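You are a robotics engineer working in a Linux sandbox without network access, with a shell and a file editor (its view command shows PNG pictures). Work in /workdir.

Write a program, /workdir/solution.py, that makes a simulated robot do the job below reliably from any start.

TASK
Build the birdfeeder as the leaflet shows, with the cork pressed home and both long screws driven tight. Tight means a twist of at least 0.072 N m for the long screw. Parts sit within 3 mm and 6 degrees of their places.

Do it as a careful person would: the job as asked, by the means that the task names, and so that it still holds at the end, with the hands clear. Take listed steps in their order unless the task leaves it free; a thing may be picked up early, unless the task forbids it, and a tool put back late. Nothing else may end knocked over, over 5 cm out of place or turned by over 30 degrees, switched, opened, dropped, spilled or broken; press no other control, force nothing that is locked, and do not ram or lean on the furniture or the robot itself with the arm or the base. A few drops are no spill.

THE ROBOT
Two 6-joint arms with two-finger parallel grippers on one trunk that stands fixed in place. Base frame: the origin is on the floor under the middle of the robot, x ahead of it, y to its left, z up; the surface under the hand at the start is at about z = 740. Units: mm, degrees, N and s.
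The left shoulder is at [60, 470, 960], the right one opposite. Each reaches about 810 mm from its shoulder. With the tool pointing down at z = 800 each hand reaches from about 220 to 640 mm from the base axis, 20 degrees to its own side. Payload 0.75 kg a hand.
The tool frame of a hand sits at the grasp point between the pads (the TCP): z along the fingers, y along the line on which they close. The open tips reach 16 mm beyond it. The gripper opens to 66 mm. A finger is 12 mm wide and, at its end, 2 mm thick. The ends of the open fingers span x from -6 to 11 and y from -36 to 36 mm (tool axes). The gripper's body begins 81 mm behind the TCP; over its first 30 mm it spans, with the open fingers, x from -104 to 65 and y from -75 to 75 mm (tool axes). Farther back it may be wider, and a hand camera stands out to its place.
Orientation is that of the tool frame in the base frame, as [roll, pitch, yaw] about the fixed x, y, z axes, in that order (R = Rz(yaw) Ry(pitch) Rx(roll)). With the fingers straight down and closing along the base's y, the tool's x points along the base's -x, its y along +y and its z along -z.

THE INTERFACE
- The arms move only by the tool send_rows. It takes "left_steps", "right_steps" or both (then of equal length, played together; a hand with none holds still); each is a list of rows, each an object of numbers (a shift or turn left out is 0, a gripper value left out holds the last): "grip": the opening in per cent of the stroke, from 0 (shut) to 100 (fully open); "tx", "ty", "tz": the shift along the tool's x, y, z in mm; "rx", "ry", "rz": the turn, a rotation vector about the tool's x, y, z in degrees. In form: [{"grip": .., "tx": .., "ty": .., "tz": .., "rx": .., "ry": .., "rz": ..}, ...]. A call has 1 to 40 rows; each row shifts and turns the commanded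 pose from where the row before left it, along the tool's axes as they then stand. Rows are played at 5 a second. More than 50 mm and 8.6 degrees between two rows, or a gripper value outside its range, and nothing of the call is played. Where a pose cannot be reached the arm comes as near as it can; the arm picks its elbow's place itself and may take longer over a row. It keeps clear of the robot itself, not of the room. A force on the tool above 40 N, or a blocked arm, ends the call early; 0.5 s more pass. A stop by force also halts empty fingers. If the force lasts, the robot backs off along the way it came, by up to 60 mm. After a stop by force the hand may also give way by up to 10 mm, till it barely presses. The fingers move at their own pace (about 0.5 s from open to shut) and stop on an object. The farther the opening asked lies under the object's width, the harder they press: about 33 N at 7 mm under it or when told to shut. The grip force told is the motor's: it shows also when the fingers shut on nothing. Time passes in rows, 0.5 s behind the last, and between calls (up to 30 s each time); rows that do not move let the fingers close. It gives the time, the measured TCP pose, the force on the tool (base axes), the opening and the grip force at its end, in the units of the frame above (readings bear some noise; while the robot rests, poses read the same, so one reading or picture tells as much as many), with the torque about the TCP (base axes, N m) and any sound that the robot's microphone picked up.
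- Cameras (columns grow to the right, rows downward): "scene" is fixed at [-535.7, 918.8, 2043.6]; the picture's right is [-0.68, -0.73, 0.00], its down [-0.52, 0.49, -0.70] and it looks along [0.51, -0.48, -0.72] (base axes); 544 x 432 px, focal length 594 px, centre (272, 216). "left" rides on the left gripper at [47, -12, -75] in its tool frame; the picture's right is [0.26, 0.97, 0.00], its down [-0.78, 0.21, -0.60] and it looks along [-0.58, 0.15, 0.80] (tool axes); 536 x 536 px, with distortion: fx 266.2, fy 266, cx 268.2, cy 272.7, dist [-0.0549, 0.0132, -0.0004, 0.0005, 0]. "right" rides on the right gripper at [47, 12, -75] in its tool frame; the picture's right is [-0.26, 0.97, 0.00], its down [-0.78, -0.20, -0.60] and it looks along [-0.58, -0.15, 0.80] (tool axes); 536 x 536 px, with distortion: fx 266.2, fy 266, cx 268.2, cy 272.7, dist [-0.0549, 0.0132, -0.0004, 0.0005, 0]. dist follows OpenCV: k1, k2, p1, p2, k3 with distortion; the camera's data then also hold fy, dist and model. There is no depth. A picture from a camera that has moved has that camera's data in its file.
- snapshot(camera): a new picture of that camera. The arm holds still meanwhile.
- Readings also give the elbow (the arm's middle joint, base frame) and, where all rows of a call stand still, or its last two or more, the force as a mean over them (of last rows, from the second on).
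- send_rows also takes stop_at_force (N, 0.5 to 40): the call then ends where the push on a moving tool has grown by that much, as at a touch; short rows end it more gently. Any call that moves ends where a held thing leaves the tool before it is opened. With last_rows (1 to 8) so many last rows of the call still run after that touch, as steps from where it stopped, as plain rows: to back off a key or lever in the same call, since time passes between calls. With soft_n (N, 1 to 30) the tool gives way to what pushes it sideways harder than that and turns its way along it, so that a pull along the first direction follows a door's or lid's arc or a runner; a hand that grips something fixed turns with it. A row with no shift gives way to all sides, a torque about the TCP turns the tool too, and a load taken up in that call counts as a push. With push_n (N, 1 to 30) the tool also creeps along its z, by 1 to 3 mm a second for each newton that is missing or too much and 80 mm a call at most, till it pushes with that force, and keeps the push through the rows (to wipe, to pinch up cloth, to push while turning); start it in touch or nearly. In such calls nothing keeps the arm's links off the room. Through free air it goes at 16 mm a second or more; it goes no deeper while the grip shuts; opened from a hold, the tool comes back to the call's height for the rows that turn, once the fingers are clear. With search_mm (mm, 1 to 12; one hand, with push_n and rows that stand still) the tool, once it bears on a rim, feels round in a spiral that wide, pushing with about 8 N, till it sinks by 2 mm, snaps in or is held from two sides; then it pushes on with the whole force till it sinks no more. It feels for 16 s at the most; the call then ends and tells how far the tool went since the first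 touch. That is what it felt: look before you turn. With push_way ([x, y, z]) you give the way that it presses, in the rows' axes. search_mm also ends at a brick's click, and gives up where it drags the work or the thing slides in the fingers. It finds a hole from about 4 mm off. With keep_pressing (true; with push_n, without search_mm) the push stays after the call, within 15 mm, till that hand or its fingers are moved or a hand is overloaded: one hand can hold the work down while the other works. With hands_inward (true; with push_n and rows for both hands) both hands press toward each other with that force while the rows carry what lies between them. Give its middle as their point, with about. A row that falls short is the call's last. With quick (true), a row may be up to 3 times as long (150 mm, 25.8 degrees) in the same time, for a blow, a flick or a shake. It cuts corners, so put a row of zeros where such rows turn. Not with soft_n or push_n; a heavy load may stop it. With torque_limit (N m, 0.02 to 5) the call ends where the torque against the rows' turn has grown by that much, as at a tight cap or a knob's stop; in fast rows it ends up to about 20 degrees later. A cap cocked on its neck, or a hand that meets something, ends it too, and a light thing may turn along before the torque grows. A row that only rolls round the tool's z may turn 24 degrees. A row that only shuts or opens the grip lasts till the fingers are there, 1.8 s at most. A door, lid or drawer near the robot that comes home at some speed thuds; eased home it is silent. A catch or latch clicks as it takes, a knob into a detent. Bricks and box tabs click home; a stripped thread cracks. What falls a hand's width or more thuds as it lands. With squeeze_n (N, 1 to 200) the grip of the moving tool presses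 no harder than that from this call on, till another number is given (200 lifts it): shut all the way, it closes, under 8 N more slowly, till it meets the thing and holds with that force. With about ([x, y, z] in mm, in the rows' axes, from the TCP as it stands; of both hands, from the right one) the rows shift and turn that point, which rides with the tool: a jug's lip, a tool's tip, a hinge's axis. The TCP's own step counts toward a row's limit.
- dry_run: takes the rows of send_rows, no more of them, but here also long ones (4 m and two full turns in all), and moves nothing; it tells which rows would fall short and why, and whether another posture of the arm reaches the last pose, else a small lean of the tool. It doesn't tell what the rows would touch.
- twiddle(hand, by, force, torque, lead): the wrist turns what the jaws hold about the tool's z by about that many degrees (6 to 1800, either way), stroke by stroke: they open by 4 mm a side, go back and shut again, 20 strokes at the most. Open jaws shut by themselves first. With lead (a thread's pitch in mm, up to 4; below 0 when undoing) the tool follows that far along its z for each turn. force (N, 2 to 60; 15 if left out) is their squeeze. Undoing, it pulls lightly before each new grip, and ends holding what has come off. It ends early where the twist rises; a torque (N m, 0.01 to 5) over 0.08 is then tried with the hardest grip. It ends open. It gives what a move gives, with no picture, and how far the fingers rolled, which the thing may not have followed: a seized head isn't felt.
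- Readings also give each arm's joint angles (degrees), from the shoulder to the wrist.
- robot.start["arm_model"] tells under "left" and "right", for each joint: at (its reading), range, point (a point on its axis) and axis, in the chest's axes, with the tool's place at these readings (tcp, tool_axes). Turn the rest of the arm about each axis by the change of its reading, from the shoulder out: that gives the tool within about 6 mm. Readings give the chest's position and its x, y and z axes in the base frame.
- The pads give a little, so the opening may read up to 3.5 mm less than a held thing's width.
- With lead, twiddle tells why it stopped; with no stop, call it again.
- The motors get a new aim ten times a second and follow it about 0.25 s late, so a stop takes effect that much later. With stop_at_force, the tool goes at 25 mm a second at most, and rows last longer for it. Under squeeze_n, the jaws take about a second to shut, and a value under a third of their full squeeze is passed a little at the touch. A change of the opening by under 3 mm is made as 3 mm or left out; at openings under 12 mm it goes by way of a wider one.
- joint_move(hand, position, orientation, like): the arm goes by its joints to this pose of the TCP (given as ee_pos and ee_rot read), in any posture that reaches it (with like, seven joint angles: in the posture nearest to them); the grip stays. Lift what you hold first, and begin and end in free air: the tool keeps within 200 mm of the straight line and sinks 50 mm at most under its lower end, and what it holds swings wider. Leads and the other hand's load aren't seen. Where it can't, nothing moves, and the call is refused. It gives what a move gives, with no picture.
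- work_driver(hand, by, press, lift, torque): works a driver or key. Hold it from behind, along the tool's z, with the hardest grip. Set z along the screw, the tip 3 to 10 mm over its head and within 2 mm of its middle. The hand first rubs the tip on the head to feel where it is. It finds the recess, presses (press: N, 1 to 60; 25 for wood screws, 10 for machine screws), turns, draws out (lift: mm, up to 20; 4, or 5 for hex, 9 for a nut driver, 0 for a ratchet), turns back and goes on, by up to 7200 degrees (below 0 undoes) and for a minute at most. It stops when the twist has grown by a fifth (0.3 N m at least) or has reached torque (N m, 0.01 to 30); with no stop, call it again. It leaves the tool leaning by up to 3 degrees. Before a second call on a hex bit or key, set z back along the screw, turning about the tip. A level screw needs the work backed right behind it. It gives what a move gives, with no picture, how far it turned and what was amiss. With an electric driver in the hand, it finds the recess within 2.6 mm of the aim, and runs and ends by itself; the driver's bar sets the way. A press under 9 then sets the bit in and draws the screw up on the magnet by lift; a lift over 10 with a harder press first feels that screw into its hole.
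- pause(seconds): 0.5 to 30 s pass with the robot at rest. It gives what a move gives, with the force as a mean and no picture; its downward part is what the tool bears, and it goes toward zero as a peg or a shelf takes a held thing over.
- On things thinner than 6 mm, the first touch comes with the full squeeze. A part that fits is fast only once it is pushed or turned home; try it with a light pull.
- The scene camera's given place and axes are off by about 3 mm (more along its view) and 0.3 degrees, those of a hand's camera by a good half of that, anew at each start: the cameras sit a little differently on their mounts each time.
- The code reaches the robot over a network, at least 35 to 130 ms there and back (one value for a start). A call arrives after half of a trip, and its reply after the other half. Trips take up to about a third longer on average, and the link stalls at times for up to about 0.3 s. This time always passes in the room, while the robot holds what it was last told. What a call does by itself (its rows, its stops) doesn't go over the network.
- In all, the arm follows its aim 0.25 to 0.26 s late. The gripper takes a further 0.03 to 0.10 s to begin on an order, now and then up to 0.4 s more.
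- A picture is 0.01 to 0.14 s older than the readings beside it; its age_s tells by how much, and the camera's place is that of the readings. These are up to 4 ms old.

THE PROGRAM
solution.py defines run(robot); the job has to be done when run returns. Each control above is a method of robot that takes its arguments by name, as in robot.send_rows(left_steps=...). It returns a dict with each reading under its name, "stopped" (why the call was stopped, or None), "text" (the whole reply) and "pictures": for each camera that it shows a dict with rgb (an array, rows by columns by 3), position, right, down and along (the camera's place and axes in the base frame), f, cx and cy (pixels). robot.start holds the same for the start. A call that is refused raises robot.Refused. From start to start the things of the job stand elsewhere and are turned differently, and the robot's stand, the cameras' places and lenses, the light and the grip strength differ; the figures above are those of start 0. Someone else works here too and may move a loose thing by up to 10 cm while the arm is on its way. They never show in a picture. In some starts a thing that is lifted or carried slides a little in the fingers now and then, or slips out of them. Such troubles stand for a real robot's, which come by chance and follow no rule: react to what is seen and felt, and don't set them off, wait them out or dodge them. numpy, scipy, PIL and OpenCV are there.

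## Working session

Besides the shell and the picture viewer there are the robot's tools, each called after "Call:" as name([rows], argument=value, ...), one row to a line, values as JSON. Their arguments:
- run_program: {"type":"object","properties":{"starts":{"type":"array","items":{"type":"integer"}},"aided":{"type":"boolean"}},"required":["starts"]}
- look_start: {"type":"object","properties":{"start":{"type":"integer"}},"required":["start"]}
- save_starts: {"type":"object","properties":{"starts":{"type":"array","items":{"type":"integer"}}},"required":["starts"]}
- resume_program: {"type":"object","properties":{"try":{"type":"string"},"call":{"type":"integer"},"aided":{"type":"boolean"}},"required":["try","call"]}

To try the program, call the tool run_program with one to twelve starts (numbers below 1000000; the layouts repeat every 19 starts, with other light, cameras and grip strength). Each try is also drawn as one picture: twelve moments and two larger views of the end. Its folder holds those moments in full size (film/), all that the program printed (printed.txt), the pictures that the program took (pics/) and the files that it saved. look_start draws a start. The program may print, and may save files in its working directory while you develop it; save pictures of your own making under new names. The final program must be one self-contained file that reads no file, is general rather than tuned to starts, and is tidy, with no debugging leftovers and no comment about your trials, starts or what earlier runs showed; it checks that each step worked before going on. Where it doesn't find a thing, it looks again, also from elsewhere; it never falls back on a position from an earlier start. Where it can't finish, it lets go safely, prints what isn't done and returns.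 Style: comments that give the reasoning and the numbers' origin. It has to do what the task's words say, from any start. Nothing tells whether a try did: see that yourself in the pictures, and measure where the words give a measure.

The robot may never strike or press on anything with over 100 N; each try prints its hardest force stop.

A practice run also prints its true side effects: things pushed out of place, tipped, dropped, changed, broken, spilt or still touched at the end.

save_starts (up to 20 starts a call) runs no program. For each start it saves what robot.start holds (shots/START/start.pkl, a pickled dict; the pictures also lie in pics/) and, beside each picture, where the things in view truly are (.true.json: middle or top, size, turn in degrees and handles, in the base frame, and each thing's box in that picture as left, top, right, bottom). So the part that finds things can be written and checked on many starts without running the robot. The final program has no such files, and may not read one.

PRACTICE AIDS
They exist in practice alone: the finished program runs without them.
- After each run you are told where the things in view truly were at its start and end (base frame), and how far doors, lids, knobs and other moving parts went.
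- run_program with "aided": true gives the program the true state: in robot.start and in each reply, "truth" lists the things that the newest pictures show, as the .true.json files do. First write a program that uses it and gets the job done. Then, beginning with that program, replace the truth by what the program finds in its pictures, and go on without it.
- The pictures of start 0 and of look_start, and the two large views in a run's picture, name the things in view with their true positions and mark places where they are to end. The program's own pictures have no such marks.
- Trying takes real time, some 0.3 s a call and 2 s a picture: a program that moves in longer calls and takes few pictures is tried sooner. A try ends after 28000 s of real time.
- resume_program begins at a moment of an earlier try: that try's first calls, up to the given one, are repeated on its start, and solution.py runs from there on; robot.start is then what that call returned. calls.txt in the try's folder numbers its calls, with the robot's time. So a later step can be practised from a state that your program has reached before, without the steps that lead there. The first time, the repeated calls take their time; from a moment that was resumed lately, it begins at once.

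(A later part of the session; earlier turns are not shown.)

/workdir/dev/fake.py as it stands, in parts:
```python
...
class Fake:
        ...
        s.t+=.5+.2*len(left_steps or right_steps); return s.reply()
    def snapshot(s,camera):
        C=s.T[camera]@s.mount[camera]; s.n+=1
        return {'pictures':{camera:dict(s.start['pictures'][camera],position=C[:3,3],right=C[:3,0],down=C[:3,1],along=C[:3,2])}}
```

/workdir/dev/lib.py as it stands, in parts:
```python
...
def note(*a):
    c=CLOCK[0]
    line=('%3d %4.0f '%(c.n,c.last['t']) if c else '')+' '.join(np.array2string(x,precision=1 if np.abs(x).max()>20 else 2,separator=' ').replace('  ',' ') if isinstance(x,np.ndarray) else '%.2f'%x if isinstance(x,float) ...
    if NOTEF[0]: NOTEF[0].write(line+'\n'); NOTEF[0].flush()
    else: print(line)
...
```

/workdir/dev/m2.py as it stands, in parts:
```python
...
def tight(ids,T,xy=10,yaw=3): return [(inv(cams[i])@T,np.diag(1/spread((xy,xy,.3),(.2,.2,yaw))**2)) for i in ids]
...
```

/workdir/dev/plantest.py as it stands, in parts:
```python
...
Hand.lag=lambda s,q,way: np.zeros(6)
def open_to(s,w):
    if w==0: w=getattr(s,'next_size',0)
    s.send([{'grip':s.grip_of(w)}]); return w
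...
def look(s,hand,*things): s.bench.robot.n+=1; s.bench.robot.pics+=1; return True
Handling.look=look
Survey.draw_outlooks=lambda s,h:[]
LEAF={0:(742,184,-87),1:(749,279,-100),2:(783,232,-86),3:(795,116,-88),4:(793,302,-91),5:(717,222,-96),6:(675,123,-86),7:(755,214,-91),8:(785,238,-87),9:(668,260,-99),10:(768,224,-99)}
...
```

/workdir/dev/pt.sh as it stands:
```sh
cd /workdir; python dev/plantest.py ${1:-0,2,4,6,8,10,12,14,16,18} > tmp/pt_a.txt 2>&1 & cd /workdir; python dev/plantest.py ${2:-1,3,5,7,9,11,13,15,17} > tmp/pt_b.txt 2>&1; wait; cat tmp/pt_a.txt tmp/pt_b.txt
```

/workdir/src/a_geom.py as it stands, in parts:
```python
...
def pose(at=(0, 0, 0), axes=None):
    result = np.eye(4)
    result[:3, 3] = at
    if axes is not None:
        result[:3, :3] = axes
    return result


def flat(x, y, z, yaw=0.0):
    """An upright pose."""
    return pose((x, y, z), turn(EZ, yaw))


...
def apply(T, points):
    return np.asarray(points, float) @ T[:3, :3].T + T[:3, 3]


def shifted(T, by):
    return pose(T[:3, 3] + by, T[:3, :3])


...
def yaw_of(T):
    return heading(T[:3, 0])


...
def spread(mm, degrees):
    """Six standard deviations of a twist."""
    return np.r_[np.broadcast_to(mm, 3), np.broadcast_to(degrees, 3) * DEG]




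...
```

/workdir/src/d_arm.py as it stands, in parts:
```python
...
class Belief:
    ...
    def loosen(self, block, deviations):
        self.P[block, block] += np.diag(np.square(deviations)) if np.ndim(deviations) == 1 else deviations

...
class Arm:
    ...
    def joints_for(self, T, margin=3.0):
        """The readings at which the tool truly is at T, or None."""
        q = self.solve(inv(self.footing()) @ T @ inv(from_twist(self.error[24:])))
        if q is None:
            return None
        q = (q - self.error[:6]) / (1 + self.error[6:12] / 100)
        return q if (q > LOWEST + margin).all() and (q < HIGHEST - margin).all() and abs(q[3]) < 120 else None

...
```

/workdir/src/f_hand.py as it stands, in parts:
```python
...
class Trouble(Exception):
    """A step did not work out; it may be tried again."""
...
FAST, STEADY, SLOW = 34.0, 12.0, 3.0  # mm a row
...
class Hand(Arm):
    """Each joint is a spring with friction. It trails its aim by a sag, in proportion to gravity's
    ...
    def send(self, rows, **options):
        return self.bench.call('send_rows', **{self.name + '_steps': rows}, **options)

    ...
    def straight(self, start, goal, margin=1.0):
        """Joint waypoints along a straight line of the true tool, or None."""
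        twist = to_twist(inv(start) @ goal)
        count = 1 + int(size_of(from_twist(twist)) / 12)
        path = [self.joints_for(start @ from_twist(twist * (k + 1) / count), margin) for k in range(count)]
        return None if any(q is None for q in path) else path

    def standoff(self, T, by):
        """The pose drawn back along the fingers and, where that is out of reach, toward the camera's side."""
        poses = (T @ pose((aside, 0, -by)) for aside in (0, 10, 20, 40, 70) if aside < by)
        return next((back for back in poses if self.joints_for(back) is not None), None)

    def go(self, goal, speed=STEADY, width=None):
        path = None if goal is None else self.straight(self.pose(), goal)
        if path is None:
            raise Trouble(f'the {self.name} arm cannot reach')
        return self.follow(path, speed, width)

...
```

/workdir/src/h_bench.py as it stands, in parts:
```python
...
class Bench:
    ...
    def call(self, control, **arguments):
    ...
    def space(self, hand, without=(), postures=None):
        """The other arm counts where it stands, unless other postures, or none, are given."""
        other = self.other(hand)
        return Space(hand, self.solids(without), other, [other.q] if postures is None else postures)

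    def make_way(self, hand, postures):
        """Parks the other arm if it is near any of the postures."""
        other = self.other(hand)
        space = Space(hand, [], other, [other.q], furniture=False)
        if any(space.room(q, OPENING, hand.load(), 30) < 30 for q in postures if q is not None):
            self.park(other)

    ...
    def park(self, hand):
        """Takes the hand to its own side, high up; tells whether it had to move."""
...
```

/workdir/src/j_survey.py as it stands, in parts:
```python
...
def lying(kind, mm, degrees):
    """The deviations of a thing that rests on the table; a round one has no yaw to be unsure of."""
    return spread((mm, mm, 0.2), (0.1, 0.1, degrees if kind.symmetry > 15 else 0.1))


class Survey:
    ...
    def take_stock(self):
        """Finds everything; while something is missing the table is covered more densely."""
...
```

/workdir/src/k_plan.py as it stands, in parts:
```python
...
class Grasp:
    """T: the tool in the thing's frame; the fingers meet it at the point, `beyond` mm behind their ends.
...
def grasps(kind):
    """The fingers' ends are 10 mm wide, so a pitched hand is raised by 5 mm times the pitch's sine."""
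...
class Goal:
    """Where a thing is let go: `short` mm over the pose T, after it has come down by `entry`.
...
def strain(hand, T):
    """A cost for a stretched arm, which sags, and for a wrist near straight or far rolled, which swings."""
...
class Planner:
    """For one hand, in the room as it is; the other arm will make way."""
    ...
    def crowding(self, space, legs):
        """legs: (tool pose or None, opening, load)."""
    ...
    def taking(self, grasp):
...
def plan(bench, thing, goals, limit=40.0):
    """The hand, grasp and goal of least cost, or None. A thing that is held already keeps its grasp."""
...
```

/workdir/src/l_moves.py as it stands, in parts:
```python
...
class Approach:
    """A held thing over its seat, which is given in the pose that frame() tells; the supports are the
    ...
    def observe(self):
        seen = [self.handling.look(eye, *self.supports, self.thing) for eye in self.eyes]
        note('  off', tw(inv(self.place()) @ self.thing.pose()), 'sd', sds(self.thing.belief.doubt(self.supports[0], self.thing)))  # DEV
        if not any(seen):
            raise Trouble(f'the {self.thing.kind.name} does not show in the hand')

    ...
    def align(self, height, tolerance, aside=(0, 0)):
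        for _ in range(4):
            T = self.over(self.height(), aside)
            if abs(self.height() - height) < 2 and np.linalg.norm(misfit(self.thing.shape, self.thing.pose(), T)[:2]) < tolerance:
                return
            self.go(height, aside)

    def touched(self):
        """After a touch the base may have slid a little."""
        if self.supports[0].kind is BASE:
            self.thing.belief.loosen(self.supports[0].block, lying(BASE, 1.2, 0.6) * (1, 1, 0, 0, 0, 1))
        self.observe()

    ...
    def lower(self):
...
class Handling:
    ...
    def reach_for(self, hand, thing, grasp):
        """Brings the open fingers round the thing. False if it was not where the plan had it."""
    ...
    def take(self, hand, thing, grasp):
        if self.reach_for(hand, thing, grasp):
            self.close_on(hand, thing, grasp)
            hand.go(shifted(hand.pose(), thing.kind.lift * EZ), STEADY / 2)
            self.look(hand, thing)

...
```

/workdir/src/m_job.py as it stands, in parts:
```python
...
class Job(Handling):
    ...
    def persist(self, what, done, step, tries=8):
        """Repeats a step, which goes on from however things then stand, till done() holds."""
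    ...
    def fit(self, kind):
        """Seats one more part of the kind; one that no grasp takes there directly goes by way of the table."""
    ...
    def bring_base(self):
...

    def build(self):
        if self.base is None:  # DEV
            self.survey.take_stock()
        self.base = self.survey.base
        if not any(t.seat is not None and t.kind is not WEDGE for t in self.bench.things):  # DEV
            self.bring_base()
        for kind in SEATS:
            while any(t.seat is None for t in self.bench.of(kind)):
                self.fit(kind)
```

```bash
cd /workdir && python - <<'EOF'
p='src/m_job.py'; s=open(p).read()
a=s.index('    def build(self):')
s=s[:a]+'''    def touch(self, thing, touches, shove=np.zeros(3)):
        """Brings the fingers' ends to the best of some poses at the thing, from which they can also go on
        by the shove. Returns that hand and pose, or None if the thing was not where it was thought."""
        aboard = [t for t in self.bench.things if thing in (t, t.parent)]
        options = [(touch.cost + max(strain(hand, shifted(thing.pose() @ touch.T, by)) for by in (shove, 20 * EZ)), hand, touch)
                   for hand in self.bench.hands if hand.held is None for touch in touches]
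        planners, best, least = {hand: Planner(self.bench, hand, thing) for hand in self.bench.hands}, None, 60.0
        for cost, hand, touch in sorted(options, key=lambda option: option[0]):
            if cost < least:
                poses = [shifted(thing.pose() @ touch.T, share * shove) for share in (0.33, 0.67, 1)]
                cost += planners[hand].taking(touch) + planners[hand].crowding(
                    self.bench.space(hand, aboard, postures=[]), [(T, touch.opening, ()) for T in poses])
            if cost < least:
                best, least = (hand, touch), cost
        if best is None:
            raise Trouble(f'the {thing.kind.name} is out of reach')
        note('touch', best[0].name, least, tw(inv(DOWN_T) @ best[1].T)[3:])  # DEV
        self.bench.make_way(best[0], [best[0].joints_for(shifted(thing.pose() @ best[1].T, shove))])
        return best if self.reach_for(best[0], thing, best[1]) else None

    def press_cork(self):
        (cork,), (roof,) = self.bench.of(CORK), self.bench.of(ROOF)
        touches = [Grasp((0, 0, 26 + 5 * abs(math.sin(pitch * DEG))), yaw, pitch, 0, 14, 14, 12, cost=(pitch / 12) ** 2)
                   for yaw in range(0, 360, 30) for pitch in range(-30, 31, 10)]
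        self.pressed = 0

        def proud():
            return apply(inv(roof.pose()) @ cork.pose(), (0, 0, 12))[2] - 42

        def step():
            hand, touch = self.touch(cork, touches) or (None, None)
            if hand:
                down = hand.pose()[:3, :3].T @ -EZ
                reply = hand.send([{}] * 15, push_n=30, push_way=down.tolist())
                note('press', reply['text'][:150], reply[hand.name + '_force'], tw(inv(cork.pose() @ touch.T) @ hand.pose()))  # DEV
                hand.withdraw(-20 * down)
                self.pressed += 1
                self.belief.loosen(cork.block, spread((1, 1, 4), (3, 3, 0.1)))
                hand.go(hand.standoff(hand.pose(), 30), width=OPENING)
                self.look(hand, roof, cork)
                note('proud', proud(), tw(inv(roof.seat) @ roof.T))  # DEV

        self.persist('pressing the cork', lambda: self.pressed and proud() < 0.8, step, 4)

    def heads(self, screw, shove=np.zeros(3)):
        """The driver's poses on the screw's head."""
        head = flat(*apply(screw.pose(), (0, 0, SCREW_LENGTH)) + shove)
        return [Goal(head @ flat(0, 0, 0, yaw), 0, np.eye(4), flat(0, 0, 0, yaw)) for yaw in range(0, 360, 30)]

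    def short_of_reach(self):
        """How far the feeder has to go to the right for the right arm to stand the driver on both screws."""
        hand, grasp = self.bench.right, grasps(DRIVER)[0]
        for by in range(0, 300, 5):
            hovers = [[shifted(goal.T @ grasp.T, HOVER * EZ) for goal in self.heads(screw, -by * EY)] for screw in self.bench.of(SCREW)]
            if all(min(strain(hand, T) for T in poses) < 1.5 for poses in hovers):
                return by
        raise Trouble('the driver cannot reach the screws')

    def push_feeder(self):
        """Both open fingers push low on the end wall, which keeps the feeder straight."""
        def step():
            end = math.copysign(1, self.base.pose()[1, 0])
            touches = [Grasp((end * 119, 0, 14), 90 + 90 * end * s, s * pitch, 0, OPENING, OPENING, 20, cost=-2)
                       for s in SIGNS for pitch in (35, 45, 55)]
            distance = self.short_of_reach() + 12
            shove = -end * self.base.pose()[:3, 0]
            hand, touch = self.touch(self.base, touches, (distance + 7) * shove) or (None, None)
            if hand:
                start = self.base.pose()
                try:
                    hand.go(shifted(start @ touch.T, (distance + 7) * shove), STEADY / 2)
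                finally:
                    gone = max((hand.pose() - start @ touch.T)[:3, 3] @ shove - 7, 0)
                    self.base.put(None, shifted(start, gone * shove), lying(BASE, 4, 3))
                hand.go(hand.standoff(hand.pose(), 75))
                self.base.lost = not self.look(hand, self.base)
                note('pushed', self.base.T[:3, 3], yaw_of(self.base.T))  # DEV

        self.persist('pushing the feeder', lambda: self.short_of_reach() == 0, step, 4)

    def drive(self, screw):
        driver, = self.bench.of(DRIVER)

        def step():
            chosen = plan(self.bench, driver, self.heads(screw))
            if chosen is None:
                raise Trouble('the driver cannot reach')
            hand, grasp, goal = chosen
            if hand.held is None:
                self.take(hand, driver, grasp)
            if hand.held is driver:
                approach = Approach(self, hand, goal, lambda: flat(*apply(screw.pose(), (0, 0, SCREW_LENGTH))), [self.base, screw])
                approach.align(6, 1.2)
                approach.observe()
                approach.align(6, 1.2)
                reply = self.bench.call('work_driver', hand=hand.name, by=7200, press=12, torque=0.1)
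                note('drive', reply['text'][:400])  # DEV
                hand.withdraw(hand.pose()[:3, :3].T @ EZ * 20)
                self.belief.loosen(screw.block, spread((0.5, 0.5, 6), 0.1))
                approach.touched()
                note('screw', tw(inv(screw.seat) @ screw.T))  # DEV
                if (screw.T - screw.seat)[2, 3] < 1.2:
                    self.tight.append(screw)

        self.persist('driving a screw', lambda: screw in self.tight, step, 5)

    def put_driver_back(self, home):
        (driver,), (block,) = self.bench.of(DRIVER), self.bench.of(DRIVER_BLOCK)

        def step():
            hand = driver.parent
            Approach(self, hand, Goal(block.pose() @ home, DRIVER.entry, home), block.pose, [block]).lower()
            self.let_go(hand, block, spread(0.6, 0.5))

        self.persist('putting the driver back', lambda: driver.parent is block, step, 4)

    def build(self):
        if self.base is None:  # DEV
            self.survey.take_stock()
        self.base = self.survey.base
        if not any(t.seat is not None and t.kind is not WEDGE for t in self.bench.things):  # DEV
            self.bring_base()
        for kind in SEATS:
            while any(t.seat is None for t in self.bench.of(kind)):
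                self.fit(kind)
            if kind is CORK and not any(t.seat is not None for t in self.bench.of(HANGER)):
                self.press_cork()
        self.push_feeder()
        driver, = self.bench.of(DRIVER)
        if not hasattr(self, 'home'):  # DEV
            self.home, self.tight = driver.T, []
        for screw in sorted(self.bench.of(SCREW), key=lambda screw: screw.pose()[1, 3]):
            self.drive(screw)
        self.put_driver_back(self.home)
        for hand in self.bench.hands:
            self.bench.park(hand)
'''
open(p,'w').write(s)
p='src/f_hand.py'; s=open(p).read()
s=s.replace('''    def open_to(''','''    def withdraw(self, by):
        """A shift in the tool's axes, after a call that has moved the commanded pose by itself."""
        self.aim = None
        self.send([dict(zip(('tx', 'ty', 'tz'), (by / 3).tolist()))] * 3)

    def open_to(''')
open(p,'w').write(s)
p='dev/fake.py'; s=open(p).read()
s=s.replace("    def snapshot(","    def work_driver(s,**k): s.t+=10; return s.reply()\n    def snapshot(")
open(p,'w').write(s)
p='dev/plantest.py'; s=open(p).read()
s=s.replace("Survey.draw_outlooks=","""_let=Handling.let_go
def let_go(s,hand,parent,dev):
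    t=hand.held; _let(s,hand,parent,dev)
    if parent is s.base and t.kind in (ROOF,HANGER): t.T=shifted(t.T,2*EZ)
Handling.let_go=let_go
_wd=Hand.withdraw
def withdraw(s,by):
    _wd(s,by)
    if s.held is None: c=s.bench.of(CORK)[0]; c.T=c.seat
    else:
        c=min(s.bench.of(SCREW),key=lambda t:np.linalg.norm((t.pose()-s.pose())[:2,3])); c.T=c.seat
Hand.withdraw=withdraw
Survey.draw_outlooks=""")
open(p,'w').write(s)
EOF
bash dev/pt.sh 1 0; grep -v '^  ' tmp/plan0.txt | tail -22 | cut -c1-150
```

```text
1 ok set() calls 392 pics 158 sim 849 cpu 11 wedl7 perl5 perl8 gabl0 gabl1 panl0 panl0 roor1 corr5 hanr3 scrr3 scrr4 drir2 drir1 ["1.00 [338. 30.] ['wedge']"]
0 ok set() calls 422 pics 163 sim 935 cpu 16 wedr3 corl2 perl6 perl8 gabl0 gabl1 panl0 panl0 roor1 corl2 hanr4 scrr3 scrr4 drir2 drir1 ["5.23 [338. 30.] ['wedge', 'cork']"]
watch own 5.37 with [0.91 0.92 1.08]
seated? hanger [0. 0. 0.] [-0. 0. 0. -0. 0. -0.]
plan screw right cost 2.58 grasp [-31.3 -31.3 -86. ] goal [338. -45. 756.] -0.00 30
grip screw 4 [-0. -0. 0. -0. -0. -0.]
watch own 4.72 with [0.84 1.  1.1 ]
seated? screw [0. 0. 6.] [0. 0. 6. 0. 0. 0.]
plan screw right cost 3.96 grasp [-20.9 -36.2 -57.5] goal [338. 105. 756.] 30.00 52
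grip screw 4 [-0. -0. 0. 0. -0. -0.]
watch own 5.16 with [1.09 1.1 1.19]
seated? screw [0. 0. 6.] [0. 0. 6. 0. 0. 0.]
touch left 0.49 [ 0. -35.  0.]
pushed [ 338. -132. 740.] -90.00
plan driver right cost 2.47 grasp [ 0.  0. -90.] goal [ 338. -207. 894.] 30.00 0.00
grip driver 42 [-0. -0. 0. 0. 0. -0.]
watch own 18.30 with [13.16]
drive 
screw [0. 0. 0. 0. 0. 0.]
plan driver right cost 1.40 grasp [ 0.  0. -90.] goal [338. -57. 894.] 0.00 0.00
watch own 18.30 with [ 7.98 8.  13.53]
drive 
screw [0. 0. 0. 0. 0. 0.]
watch own 1.44 with [1.55]
```

Call:
run_program(starts=[20], aided=true)

```text
start 20: the program ran to its end; ended at 902 s after 359 calls; force stops 1, the hardest at 41 N; side effects: feeder pane is still touched; picture: runs/015_start20/film.png
truly, at the start (base frame, mm): feeder base middle [467.0, 62.0, 754.0], turned 90.0 degrees; seed wedge middle [246.0, 108.0, 756.0], turned -82.0 degrees; feeder gable middle [495.0, 433.0, 790.0], turned -121.0 degrees; clear pane middle [460.0, 265.0, 782.0], turned -90.0 degrees; feeder perch middle [261.0, 302.0, 746.0], turned -89.0 degrees; feeder gable middle [364.0, 489.0, 790.0], turned -107.0 degrees; clear pane middle [520.0, 265.0, 782.0], turned -90.0 degrees; feeder perch middle [390.0, 337.0, 746.0], turned -88.0 degrees; green feeder roof middle [312.0, -206.0, 761.0], turned -90.0 degrees; feeder hanger middle [444.0, -233.0, 771.0], turned -96.0 degrees; filler cork middle [489.0, -102.0, 752.0], turned 147.0 degrees; long screw middle [530.0, -160.0, 812.0], turned -90.0 degrees; long screw middle [530.0, -210.0, 812.0], turned -90.0 degrees; electric cross screwdriver middle [529.0, -333.0, 899.0], turned -90.0 degrees; cross screwdriver middle [530.0, -416.0, 841.0], turned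 -90.0 degrees; leaflet middle [749.0, 279.0, 873.0], turned -100.0 degrees
truly, at the end (base frame, mm): feeder base middle [343.0, 66.0, 754.0], turned 83.0 degrees; seed wedge middle [342.0, 66.0, 772.0], turned -97.0 degrees; feeder gable middle [352.0, 148.0, 807.0], turned -97.0 degrees; clear pane middle [460.0, 265.0, 782.0], turned -90.0 degrees; feeder perch middle [249.0, 76.0, 756.0], turned 83.0 degrees; feeder gable middle [333.0, -14.0, 807.0], turned 83.0 degrees; clear pane middle [294.0, 71.0, 902.0], turned 44.0 degrees; feeder perch middle [436.0, 54.0, 756.0], turned 83.0 degrees; green feeder roof middle [312.0, -206.0, 761.0], turned -90.0 degrees; feeder hanger middle [444.0, -233.0, 771.0], turned -96.0 degrees; filler cork middle [489.0, -102.0, 752.0], turned 147.0 degrees; long screw middle [530.0, -160.0, 812.0], turned -90.0 degrees; long screw middle [530.0, -210.0, 812.0], turned -90.0 degrees; cross screwdriver middle [530.0, -416.0, 841.0], turned -90.0 degrees; electric cross screwdriver middle [529.0, -333.0, 899.0], turned -90.0 degrees
truly, parts that move: electric cross screwdriver shaft turns from 0 (shut) to 360 (open) degrees: 0 at the start, 0 to 0 on the way, 0 at the end; way bar (green end pushed in: it drives in; red: o slides from -5 (shut) to 5 (open) mm: 5 at the start, 5 to 5 on the way, 5 at the end
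the pane: the left arm was stopped: stopped in row 31 (left hand): the force on the tool passed its limit at 41 N (the readings are from after the stop); the commanded pose is now the measured one
the pane: the pane does not go in
the pane: the pane does not show in the hand
the pane: the pane does not show in the hand
the pane: the pane does not show in the hand
the pane: the pane does not show in the hand
Traceback (most recent call last):
  File "/workdir/dev/harness.py", line 38, in run
    try: (main or (lambda j: j.run() if hasattr(j,'run') else j.build()))(job)
         ~~~~~~~~~~~~~~~~~~~~~~~~~~~~~~~~~~~~~~~~~~~~~~~~~~~~~~~~~~~~~~~~^^^^^
  File "/workdir/dev/harness.py", line 38, in <lambda>
    try: (main or (lambda j: j.run() if hasattr(j,'run') else j.build()))(job)
                                                              ~~~~~~~^^
  File "/workdir/src/m_job.py", line 312, in build
    self.fit(kind)
    ~~~~~~~~^^^^^^
  File "/workdir/src/m_job.py", line 91, in fit
    self.persist(f'the {kind.name}', lambda: thing.seat is not None, step)
    ~~~~~~~~~~~~^^^^^^^^^^^^^^^^^^^^^^^^^^^^^^^^^^^^^^^^^^^^^^^^^^^^^^^^^^
  File "/workdir/src/m_job.py", line 67, in persist
    raise Trouble(f'gave up on {what}')
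sol.Trouble: gave up on the pane

calls 359 sim 902 real 844 cpu 86
```

```bash
cd /workdir && ls runs/ | tail -3 && grep -v '  see' runs/015_start20/notes.txt | sed -n '/===== the base/,$p' | cut -c1-170
```

```text
013_start20
014_start20
015_start20
 35   94 ===== the base
 35   94 way 1.01 [338. 30.] ['wedge']
 35   94 plan wedge left cost 5.89 grasp [  0.  -6.3 -179.9] goal [467.6 58.5 756. ] -89.69 0
 39  134 ===== the base
 45  144 find wedge 0.53 0.59 [277.2 59.6 740. ] 97.77
 45  144 way 1.01 [338. 30.] ['wedge']
 45  144 plan wedge left cost 2.56 grasp [ 0. 10. 0.] goal [467.2 58.6 755.9] 90.30 0
 50  158   settle 1.19
 51  162   settle 1.92
 52  163   settle 0.83
 53  165 grip wedge 38.90 [ 0.53 0.36 0.01 -0.01 0.  0.18]
 56  173 watch own 0.41 with [0.5 0.51 0.56]
 59  180   off [ 1.2 2.5 30.8 0.5 -0.5 -0.1] sd [0.09 0.09 0.1 0.19 0.12 0.07]
 62  184   off [-4.9  5.65 15.86 2.49 2.89 -0.31] sd [0.93 0.21 0.55 0.5 0.31 0.19]
 65  190   off [-1.06 0.36 1.85 0.97 0.29 -0.07] sd [0.14 0.1 0.13 0.26 0.15 0.09]
 71  197 seated? wedge [0.18 0.24 0.82] [ 0.18 0.23 0.46 0.46 0.19 -0. ]
 71  197 ===== the base
 71  197 way 0.01 [338. 30.] []
 71  197 drag left 1.83 [-3.5 71. 34.5] 14
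 77  220   settle 2.19
 78  222   settle 1.31
 79  225   settle 2.85
 80  227   settle 1.79
 82  230 grip base 7.60 [ 1.71 0.07 0.73 -0.01 0.27 -0.08]
 88  241 dragged [340.1 34.5 739.9] 90.63
 88  241 ===== the perch
 88  241 plan perch left cost 5.18 grasp [ 0. -12.  0.] goal [434.1 35.5 755.9] -89.37 0
 93  257   settle 3.43
 94  259   settle 1.17
 95  262   settle 0.42
 96  263 grip perch 10.50 [ 0.4  0.09 -0.16 0.06 0.01 0.02]
100  283 watch own 4.74 with [0.99 4.41]
103  290   off [-1.1 -5.9 31.9 -0.1 -0.3 -0. ] sd [0.31 0.12 0.17 1.33 0.14 0.1 ]
106  293   off [ 2.44 -4.77 15.27 -0.18 -2.24 -0.39] sd [0.22 0.09 0.14 1.33 0.11 0.09]
109  298   off [ 0.06 0.68 0.33 -0.13 0.14 0.04] sd [0.4 0.22 0.27 2.  0.21 0.16]
115  305 seated? perch [0.06 0.39 0.3 ] [ 0.05 -0.26 0.2  0.  0.06 -0.07]
115  305 ===== the perch
115  305 plan perch left cost 7.14 grasp [-16.  0.  0.] goal [246.6 34.2 755.9] -89.18 0
120  321   settle 2.35
121  324   settle 1.15
122  326   settle 2.89
123  328   settle 0.42
124  329 grip perch 10.50 [ 0.1 -0.17 0.29 -0.11 -0.  0.03]
129  355 watch own 4.66 with [0.85 4.39]
133  366   off [-0.7 -9.9 32.5 0.2 0.1 0. ] sd [0.33 0.11 0.15 1.67 0.12 0.09]
136  370   off [ 4.65 -6.33 15.83 -0.02 -2.5 -0.75] sd [0.22 0.16 0.15 1.67 0.09 0.08]
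139  375   off [-0.84 -0.24 0.67 0.17 0.13 0.09] sd [0.49 0.22 0.24 2.24 0.15 0.12]
145  382 seated? perch [0.35 0.17 0.55] [-0.33 0.12 0.3 -0.  0.14 0.03]
145  382 ===== the gable
145  382 plan gable left cost 0.40 grasp [ 0. 0. 90.] goal [339.9 111. 755.8] -89.40 0
150  402   settle 2.68
151  404   settle 0.58
152  407   settle 2.79
153  409   settle 1.76
155  412 grip gable 17.40 [ 1.25 -0.27 0.4 -0.02 0.43 0.19]
161  444 watch own 1.48 with [0.87 0.95 1.11]
163  444   off [ 1.4 0.9 33.3 0.1 -0.6 0.2] sd [0.48 0.2 0.14 0.14 0.31 0.12]
166  448   off [-1.28 -5.28 15.94 -4.37 3.  -0.41] sd [0.35 0.14 0.12 0.1 0.23 0.08]
169  454   off [-0.86 -0.48 0.27 -0.06 -0.17 0.37] sd [0.31 0.13 0.13 0.09 0.19 0.07]
175  460 seated? gable [0.4 0.28 0.25] [-0.27 -0.26 0.15 0.08 0.2  0.16]
175  460 ===== the gable
175  460 plan gable left cost 0.96 grasp [ 15.7 15.7 -89. ] goal [341.7 -40. 756. ] 90.46 0
180  475   settle 0.61
181  479   settle 1.91
182  481   settle 0.81
183  482 grip gable 17.40 [-0.06 0.61 -0.35 0.01 0.1  0.03]
189  510 watch own 0.83 with [0.98]
191  510   off [ 2.2 3. 32.  0.1 -0.2 -0.1] sd [0.26 0.22 0.21 0.16 0.15 0.07]
194  515   off [-3.65 -0.19 18.5 -4.22 3.27 -0.42] sd [0.32 0.31 0.28 0.14 0.13 0.07]
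197  520   off [ 0.99 1.04 0.21 -0.31 -0.08 -0.01] sd [1.25 1.47 0.3 0.12 0.12 0.6 ]
203  528 seated? gable [0.17 0.22 0.15] [-0.09 0.2 -0.1 -0.02 0.2  0.09]
203  528 ===== the pane
203  528 plan pane left cost 0.14 grasp [0. 0. 0.] goal [304.  34.7 778.4] 90.39 0
208  548   settle 3.66
209  550   settle 1.79
210  553   settle 2.96
211  555   settle 2.91
213  558 grip pane 1.90 [-0.05 0.21 -1.51 0.25 -0.21 0.02]
216  568 watch own 7.46 with [2.54 2.72 3.12]
220  581   off [-1.1 1.3 96.2 0.4 -0.4 -0.2] sd [0.28 0.19 0.19 0.12 0.22 0.17]
223  586   off [-2.  5.1 82.4 0.2 4.  0.2] sd [0.23 0.15 0.15 0.09 0.15 0.13]
226  595   off [ 0.62 1.01 2.81 -0.16 -0.15 0.21] sd [0.83 0.15 0.16 0.12 0.2 0.18]
232  603 seated? pane [5.09 0.61 0.19] [-0.  0.93 -0.07 0.17 0.09 0.44]
232  603 ===== the pane
232  603 plan pane left cost 0.14 grasp [ -0.  -0. -180.] goal [303.5 34.7 778.4] 90.33 0
237  618   settle 2.60
238  621   settle 2.43
239  623   settle 1.35
240  626   settle 1.34
241  628   settle 2.41
243  631 grip pane 1.90 [ 1.79 -0.1  1.02 -0.11 0.27 0. ]
246  637 watch own 2.46 with [0.9 1.02 1.25]
248  637   off [-9.  1.3 95.9 0.1 -0. -0.5] sd [0.33 0.83 0.2 1.  0.23 0.82]
251  642   off [-6.8 4.5 82.5 0.2 4.3 -0.1] sd [0.2 0.17 0.15 0.12 0.16 0.17]
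254  651   off [-1.33 0.72 2.11 -0.08 -0.02 -0.15] sd [0.2 0.13 0.14 0.09 0.13 0.14]
260  659 seated? pane [3.55 0.31 0.22] [-0.06 -0.2 -0.11 0.21 0.08 -0.05]
260  659 ===== the pane
260  659 plan pane left cost 0.14 grasp [0. 0. 0.] goal [303.4 34.6 778.4] 90.25 0
265  675   settle 4.33
266  678   settle 2.79
267  680   settle 2.09
269  684   settle 2.69
270  686   settle 1.70
272  689 grip pane 1.90 [-1.24 0.91 -0.23 0.08 -0.1 -0.01]
275  695 watch own 3.61 with [1.27 1.45 1.48]
277  695   off [-3.2 4.2 98.2 0.4 0.  0.2] sd [0.28 0.19 0.17 0.1 0.2 0.13]
280  700   off [-3.5 6.4 81.5 0.4 4.2 -0.4] sd [0.35 0.21 0.17 0.13 0.22 0.19]
281  708 TROUBLE the pane the left arm was stopped: stopped in row 31 (left hand): the force on the tool passed its limit at 41 N (the readings are from after the stop); 
282  710 ===== the pane
282  710 plan pane left cost 0.00 grasp [0. 0. 0.] goal [303.4 37. 778.4] 90.01 0
283  713 watch own 6.43 with [1.79 1.92 2.05]
285  713   off [ -2.7 -3.3 110.4 -0.5 -2.2  0.6] sd [0.26 0.19 0.17 0.12 0.2 0.17]
288  719   off [-9.7 0.7 92.9 -0.7 5.2 -0.1] sd [0.23 0.15 0.14 0.09 0.15 0.13]
291  728   off [-19.8 -2.1 23.4 -4.6 12.1 -3.8] sd [3.48 0.23 1.23 0.26 2.11 0.53]
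295  741   off [-4.9 1.5 90.6 0.3 -1.7 -0.3] sd [4.55 0.44 1.71 0.29 2.49 0.62]
298  750   off [-7.2 -3.2 24. -2.1 1.8 -0.1] sd [5.59 0.35 1.63 0.39 2.87 0.72]
302  759   off [-0.  1.6 93.2 0.8 -2.1 -0.2] sd [5.85 0.44 2.15 0.32 2.43 0.63]
305  768   off [-8.2 -1.7 22.3 -1.  0.7 -0.3] sd [5.81 0.32 1.8 0.27 2.11 0.52]
309  776   off [ 2.7 -1.2 96.1 -1. -3.3 -1.2] sd [6.42 0.45 1.93 0.33 2.31 0.67]
312  786   off [-6. -4.7 29.1 -1.5 1. -0.5] sd [7.21 0.39 1.72 0.45 2.95 0.79]
313  790 TROUBLE the pane the pane does not go in
313  790 ===== the pane
313  790 plan pane left cost 0.00 grasp [0. 0. 0.] goal [302.5 51.8 778.4] 90.33 0
314  792 watch own 8.43 with [2.06 2.29 2.43]
316  792   off [-3.3 -2.3 99.5 3.4 -2.4 3.1] sd [7.42 0.4 2.33 0.29 2.6 0.51]
319  799   off [ 1.  0.6 94.4 -0.8 -3.2 3.1] sd [1.67 0.34 2.22 0.27 2.73 0.55]
322  808   off [-24.7 -12.1 46.8 -2.3  2.1  2.8] sd [0.59 0.55 0.26 0.95 0.48 1.29]
326  816   off [-1.8 4.1 78.6 -1.2 -0.3 -2.5] sd [0.47 0.7 0.23 1.54 0.36 1.7 ]
329  825   off [-27.2 -8.7 46.7 -1.2  1.5  9.4] sd [0.51 0.57 0.29 1.  0.52 1.21]
333  835   off [-10.4  0.1 93.2  0.9  5.  0.7] sd [0.44 0.21 0.31 0.14 0.32 0.25]
336  844   off [-33.4 -9.8 46.7 -1.2  3.7  2.1] sd [0.4 0.41 0.3 1.1 0.41 0.85]
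340  853   off [ 0.2 1.4 93.2 -0.8 -3.1 0.2] sd [0.43 0.43 0.34 1.09 0.41 0.85]
340  853 TROUBLE the pane the pane does not show in the hand
340  853 ===== the pane
340  853 plan pane left cost 1.15 grasp [0. 0. 0.] goal [367.9 76. 778.4] 72.89 0
341  857 watch own 18.30 with [2.59 2.75 2.78]
344  860   off [ -1.8 -2.5 107.3 -3.7  1.3 -0.6] sd [0.39 0.2 0.31 0.15 0.3 0.31]
347  865   off [ 1.4 -3.5 94. -0.5 -3.3 0.1] sd [0.38 0.16 0.31 0.12 0.3 0.25]
350  874   off [-19.  -9.2 37.  -3.2  3.  0.1] sd [0.37 0.13 0.3 0.12 0.3 0.25]
350  874 TROUBLE the pane the pane does not show in the hand
351  877 ===== the pane
351  877 plan pane left cost 0.70 grasp [0. 0. 0.] goal [298.5 97.3 778.5] -107.10 0
354  900 watch own 5.68 with [5.2]
356  900   off [ 2.7  1.5 105.5  0.8 -0.6 -0. ] sd [0.37 0.15 0.3 0.11 0.29 0.25]
356  900 TROUBLE the pane the pane does not show in the hand
356  900 ===== the pane
356  900 plan pane left cost 0.69 grasp [0. 0. 0.] goal [298.5 97.1 778.4] -107.12 0
357  902 watch own 5.68 with [5.19]
359  902   off [ 2.7  1.4 105.8  0.8 -0.6  0. ] sd [0.37 0.14 0.29 0.11 0.29 0.25]
359  902 TROUBLE the pane the pane does not show in the hand
```

View /workdir/runs/015_start20/film.png

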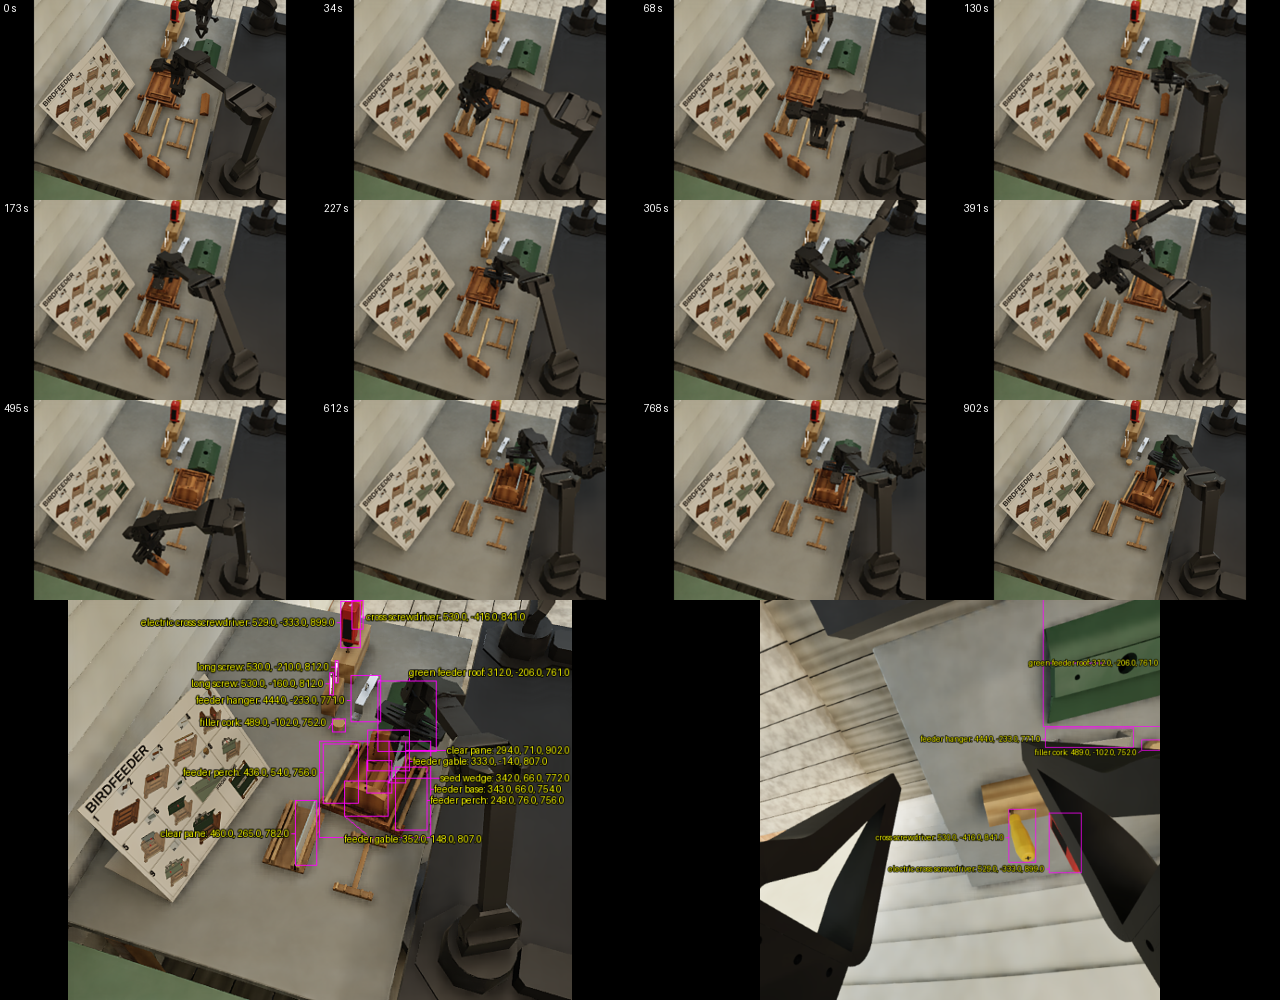

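```bash
cd /workdir && sed -n '/^216 /,/^232 .*seated/p' runs/015_start20/notes.txt | cut -c1-150; cat dev/lagfit.py; python dev/ov.py 015 225,226,231,232 700
```

```text
216  568 watch own 7.46 with [2.54 2.72 3.12]
219  581   see l base  0.47 823 [ 0.16 0.43 -0.07 0.01 -0.02 0.02]
219  581   see l gable  0.63 101 [-0.4 -0.21 0.07 -0.01 0.17 0.06]
219  581   see l gable  0.63 107 [ 0.15 0.02 -0.  0.02 -0.1  0. ]
219  581   see l pane MOVED 0.68 285 [-0.57 0.25 -0.8  0.12 -0.55 -0.11]
220  581   see r base  0.49 913 [ 0.55 -0.38 -0.22 -0.  -0.03 -0. ]
220  581   see r gable MOVED 0.37 213 [-3.43 0.48 -0.35 0.11 -0.03 4.8 ]
220  581   see r gable  0.33 200 [ 0.01 -0.02 -0.02 -0.01 -0.02 -0.07]
220  581   see r pane  0.44 168 [-0.17 -0.08 1.27 0.13 0.37 0. ]
220  581   off [-1.1 1.3 96.2 0.4 -0.4 -0.2] sd [0.28 0.19 0.19 0.12 0.22 0.17]
222  586   see l base  0.51 807 [-0.01 -0.2  0.02 -0.01 -0.01 -0.01]
222  586   see l gable MOVED 0.59 55 [ 2.52 0.67 -0.18 0.47 0.65 -2.69]
222  586   see l gable  0.66 171 [ 0.01 0.01 0.01 0.02 -0.02 0.02]
222  586   see l pane  0.60 248 [ 0.01 0.  -0.02 -0.  -0.01 -0. ]
223  586   see r base  0.50 959 [-0.  -0.11 -0.06 -0.01 0.  -0.01]
223  586   see r gable  0.35 176 [-1.26 1.12 0.05 -0.08 -0.23 0.37]
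223  586   see r gable  0.31 166 [ 0.02 -0.02 0.  -0.02 -0.02 -0.05]
223  586   see r pane  0.49 170 [ 0.04 -0.01 0.01 -0.  -0.02 0.01]
223  586   off [-2.  5.1 82.4 0.2 4.  0.2] sd [0.23 0.15 0.15 0.09 0.15 0.13]
225  595   see l base  0.46 794 [-0.14 0.13 0.09 -0.01 -0.01 0.02]
225  595   see l gable  None None
225  595   see l gable  0.43 22 [ 0.05 0.04 0.01 0.01 -0.01 -0.02]
225  595   see l pane MOVED 0.78 332 [ 2.96 -0.32 -0.36 -0.45 -2.59 0.06]
226  595   see r base  0.45 732 [ 0.1 -0.17 0.03 -0.  -0.  -0.01]
226  595   see r gable MOVED 0.40 115 [ 1.55 0.23 1.1  0.25 -5.38 -1.95]
226  595   see r gable  0.35 131 [ 0.06 -0.04 0.03 -0.02 -0.03 -0.04]
226  595   see r pane  0.53 199 [0.26 0.13 0.7 0.22 2.47 0.36]
226  595   off [ 0.62 1.01 2.81 -0.16 -0.15 0.21] sd [0.83 0.15 0.16 0.12 0.2 0.18]
231  603   see l base  0.51 976 [ 0.06 -0.04 -0.05 -0.  -0.  -0.01]
231  603   see l gable MOVED 0.59 192 [ 2.48 -2.26 -1.21 -0.73 3.93 -1.02]
231  603   see l gable  0.47 62 [-0.14 0.  0.07 -0.04 -0.01 0.03]
231  603   see l pane  0.71 338 [ 0.  0.31 0.  -0.37 -0.05 0.43]
232  603   see r base  0.46 738 [-0.01 -0.04 -0.02 -0.01 0.01 -0. ]
232  603   see r gable  0.39 162 [-0.32 0.25 0.38 0.14 0.44 -0.24]
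232  603   see r gable  0.38 164 [-0.03 0.02 0.01 -0.01 -0.02 -0.02]
232  603   see r pane  0.52 213 [ 0.  0.66 -0.06 0.54 0.14 0.01]
232  603 seated? pane [5.09 0.61 0.19] [-0.  0.93 -0.07 0.17 0.09 0.44]
exec(open('/workdir/dev/sv.py').read())
def moves(run):
    L=load(run); B=Belief(); st=unpack(L[0][2]); A={n:Arm(B,n,st) for n in ('left','right')}
    aim={}; q={n:A[n].q for n in A}; out=[]
    for i,(n,k,r) in enumerate(L[1:],1):
        if 'left_ee_pos' not in r: continue
        if n=='joint_move': aim[k['hand']]=pose(k['position'],Rotation.from_euler('xyz',k['orientation'],degrees=True).as_matrix())
        for h in A:
            cm=[]
            if h in aim:
                for row in k.get(h+'_steps',[]):
                    aim[h]=aim[h]@from_twist([row.get(a,0)*(DEG if a[0]=='r' else 1) for a in ('tx','ty','tz','rx','ry','rz')]); cm.append(A[h].solve(aim[h],False))
            qn=A[h].solve(A[h].reading(r),False)
            if len(cm)>4 and np.abs(cm[-2]-cm[-3]).max()<1e-6: out.append(dict(run=run,i=i,h=h,q0=q[h],q=qn,cm=np.array(cm),w=r[h+'_grip_width'],tau=torque(A[h],qn),F=r[h+'_force']))
            if r['stopped'] or any(a in k for a in ('push_n','soft_n','by')): aim.pop(h,None)
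            q[h]=qn
    return out
def torque(h,q):
    T, points, axes = h.links(q)
    weights = [((points[1] + points[2]) / 2, 0.8, 2), ((points[2] + points[3]) / 2, 0.6, 3), (apply(T, (0, 0, -120)), 0.9, 6)]
    t = np.zeros(6)
    for at, mass, joints in weights:
        arm = at - points[:joints]; t[:joints] += 9.81e-3 * mass * (axes[:joints, 1] * arm[:, 0] - axes[:joints, 0] * arm[:, 1])
    return t
if __name__=='__main__':
  M=[m for run in sorted(glob.glob('/workdir/runs/012*'))+['/workdir/runs/013_start20'] for m in moves(run)]
  pickle.dump(M,open('/workdir/tmp/M.pk','wb'))
  ims=[]
  for j in range(6):
    S=[m for m in M if abs(m['q'][j]-m['q0'][j])>3 and m['w']>60]
    def way(m):
        d=np.diff(m['cm'][:-3,j]); return np.sign(d[-3:].sum())
    y=np.array([m['cm'][-2,j]-m['q'][j] for m in S]); w=np.array([way(m) for m in S]); t=np.array([m['tau'][j] for m in S]); side=np.array([1 if m['h']=='left' else -1 for m in S])
    X=np.c_[np.ones(len(S)),t,w,w*abs(t),side]; c=np.linalg.lstsq(X,y,rcond=None)[0]; e=y-X@c
    print(j,len(S),c,'sd %.2f'%e.std())
    key=[m['run'][-6:]+m['h'][0] for m in S]; ks=sorted(set(key)); key=np.array(key)
    print('   band by arm',np.array([(e*w)[key==k].mean() for k in ks])); print('   offs by arm',np.array([e[key==k].mean() for k in ks]))
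    ims.append(scatter([(t[w>0] if j not in(0,5) else np.array([m['q'][j] for m in S])[w>0],y[w>0],(0,0,255)),(t[w<0] if j not in (0,5) else np.array([m['q'][j] for m in S])[w<0],y[w<0],(255,0,0))],f'q{j+1}',450,300))
  sheet(ims,3,'/workdir/tmp/a.png')
```

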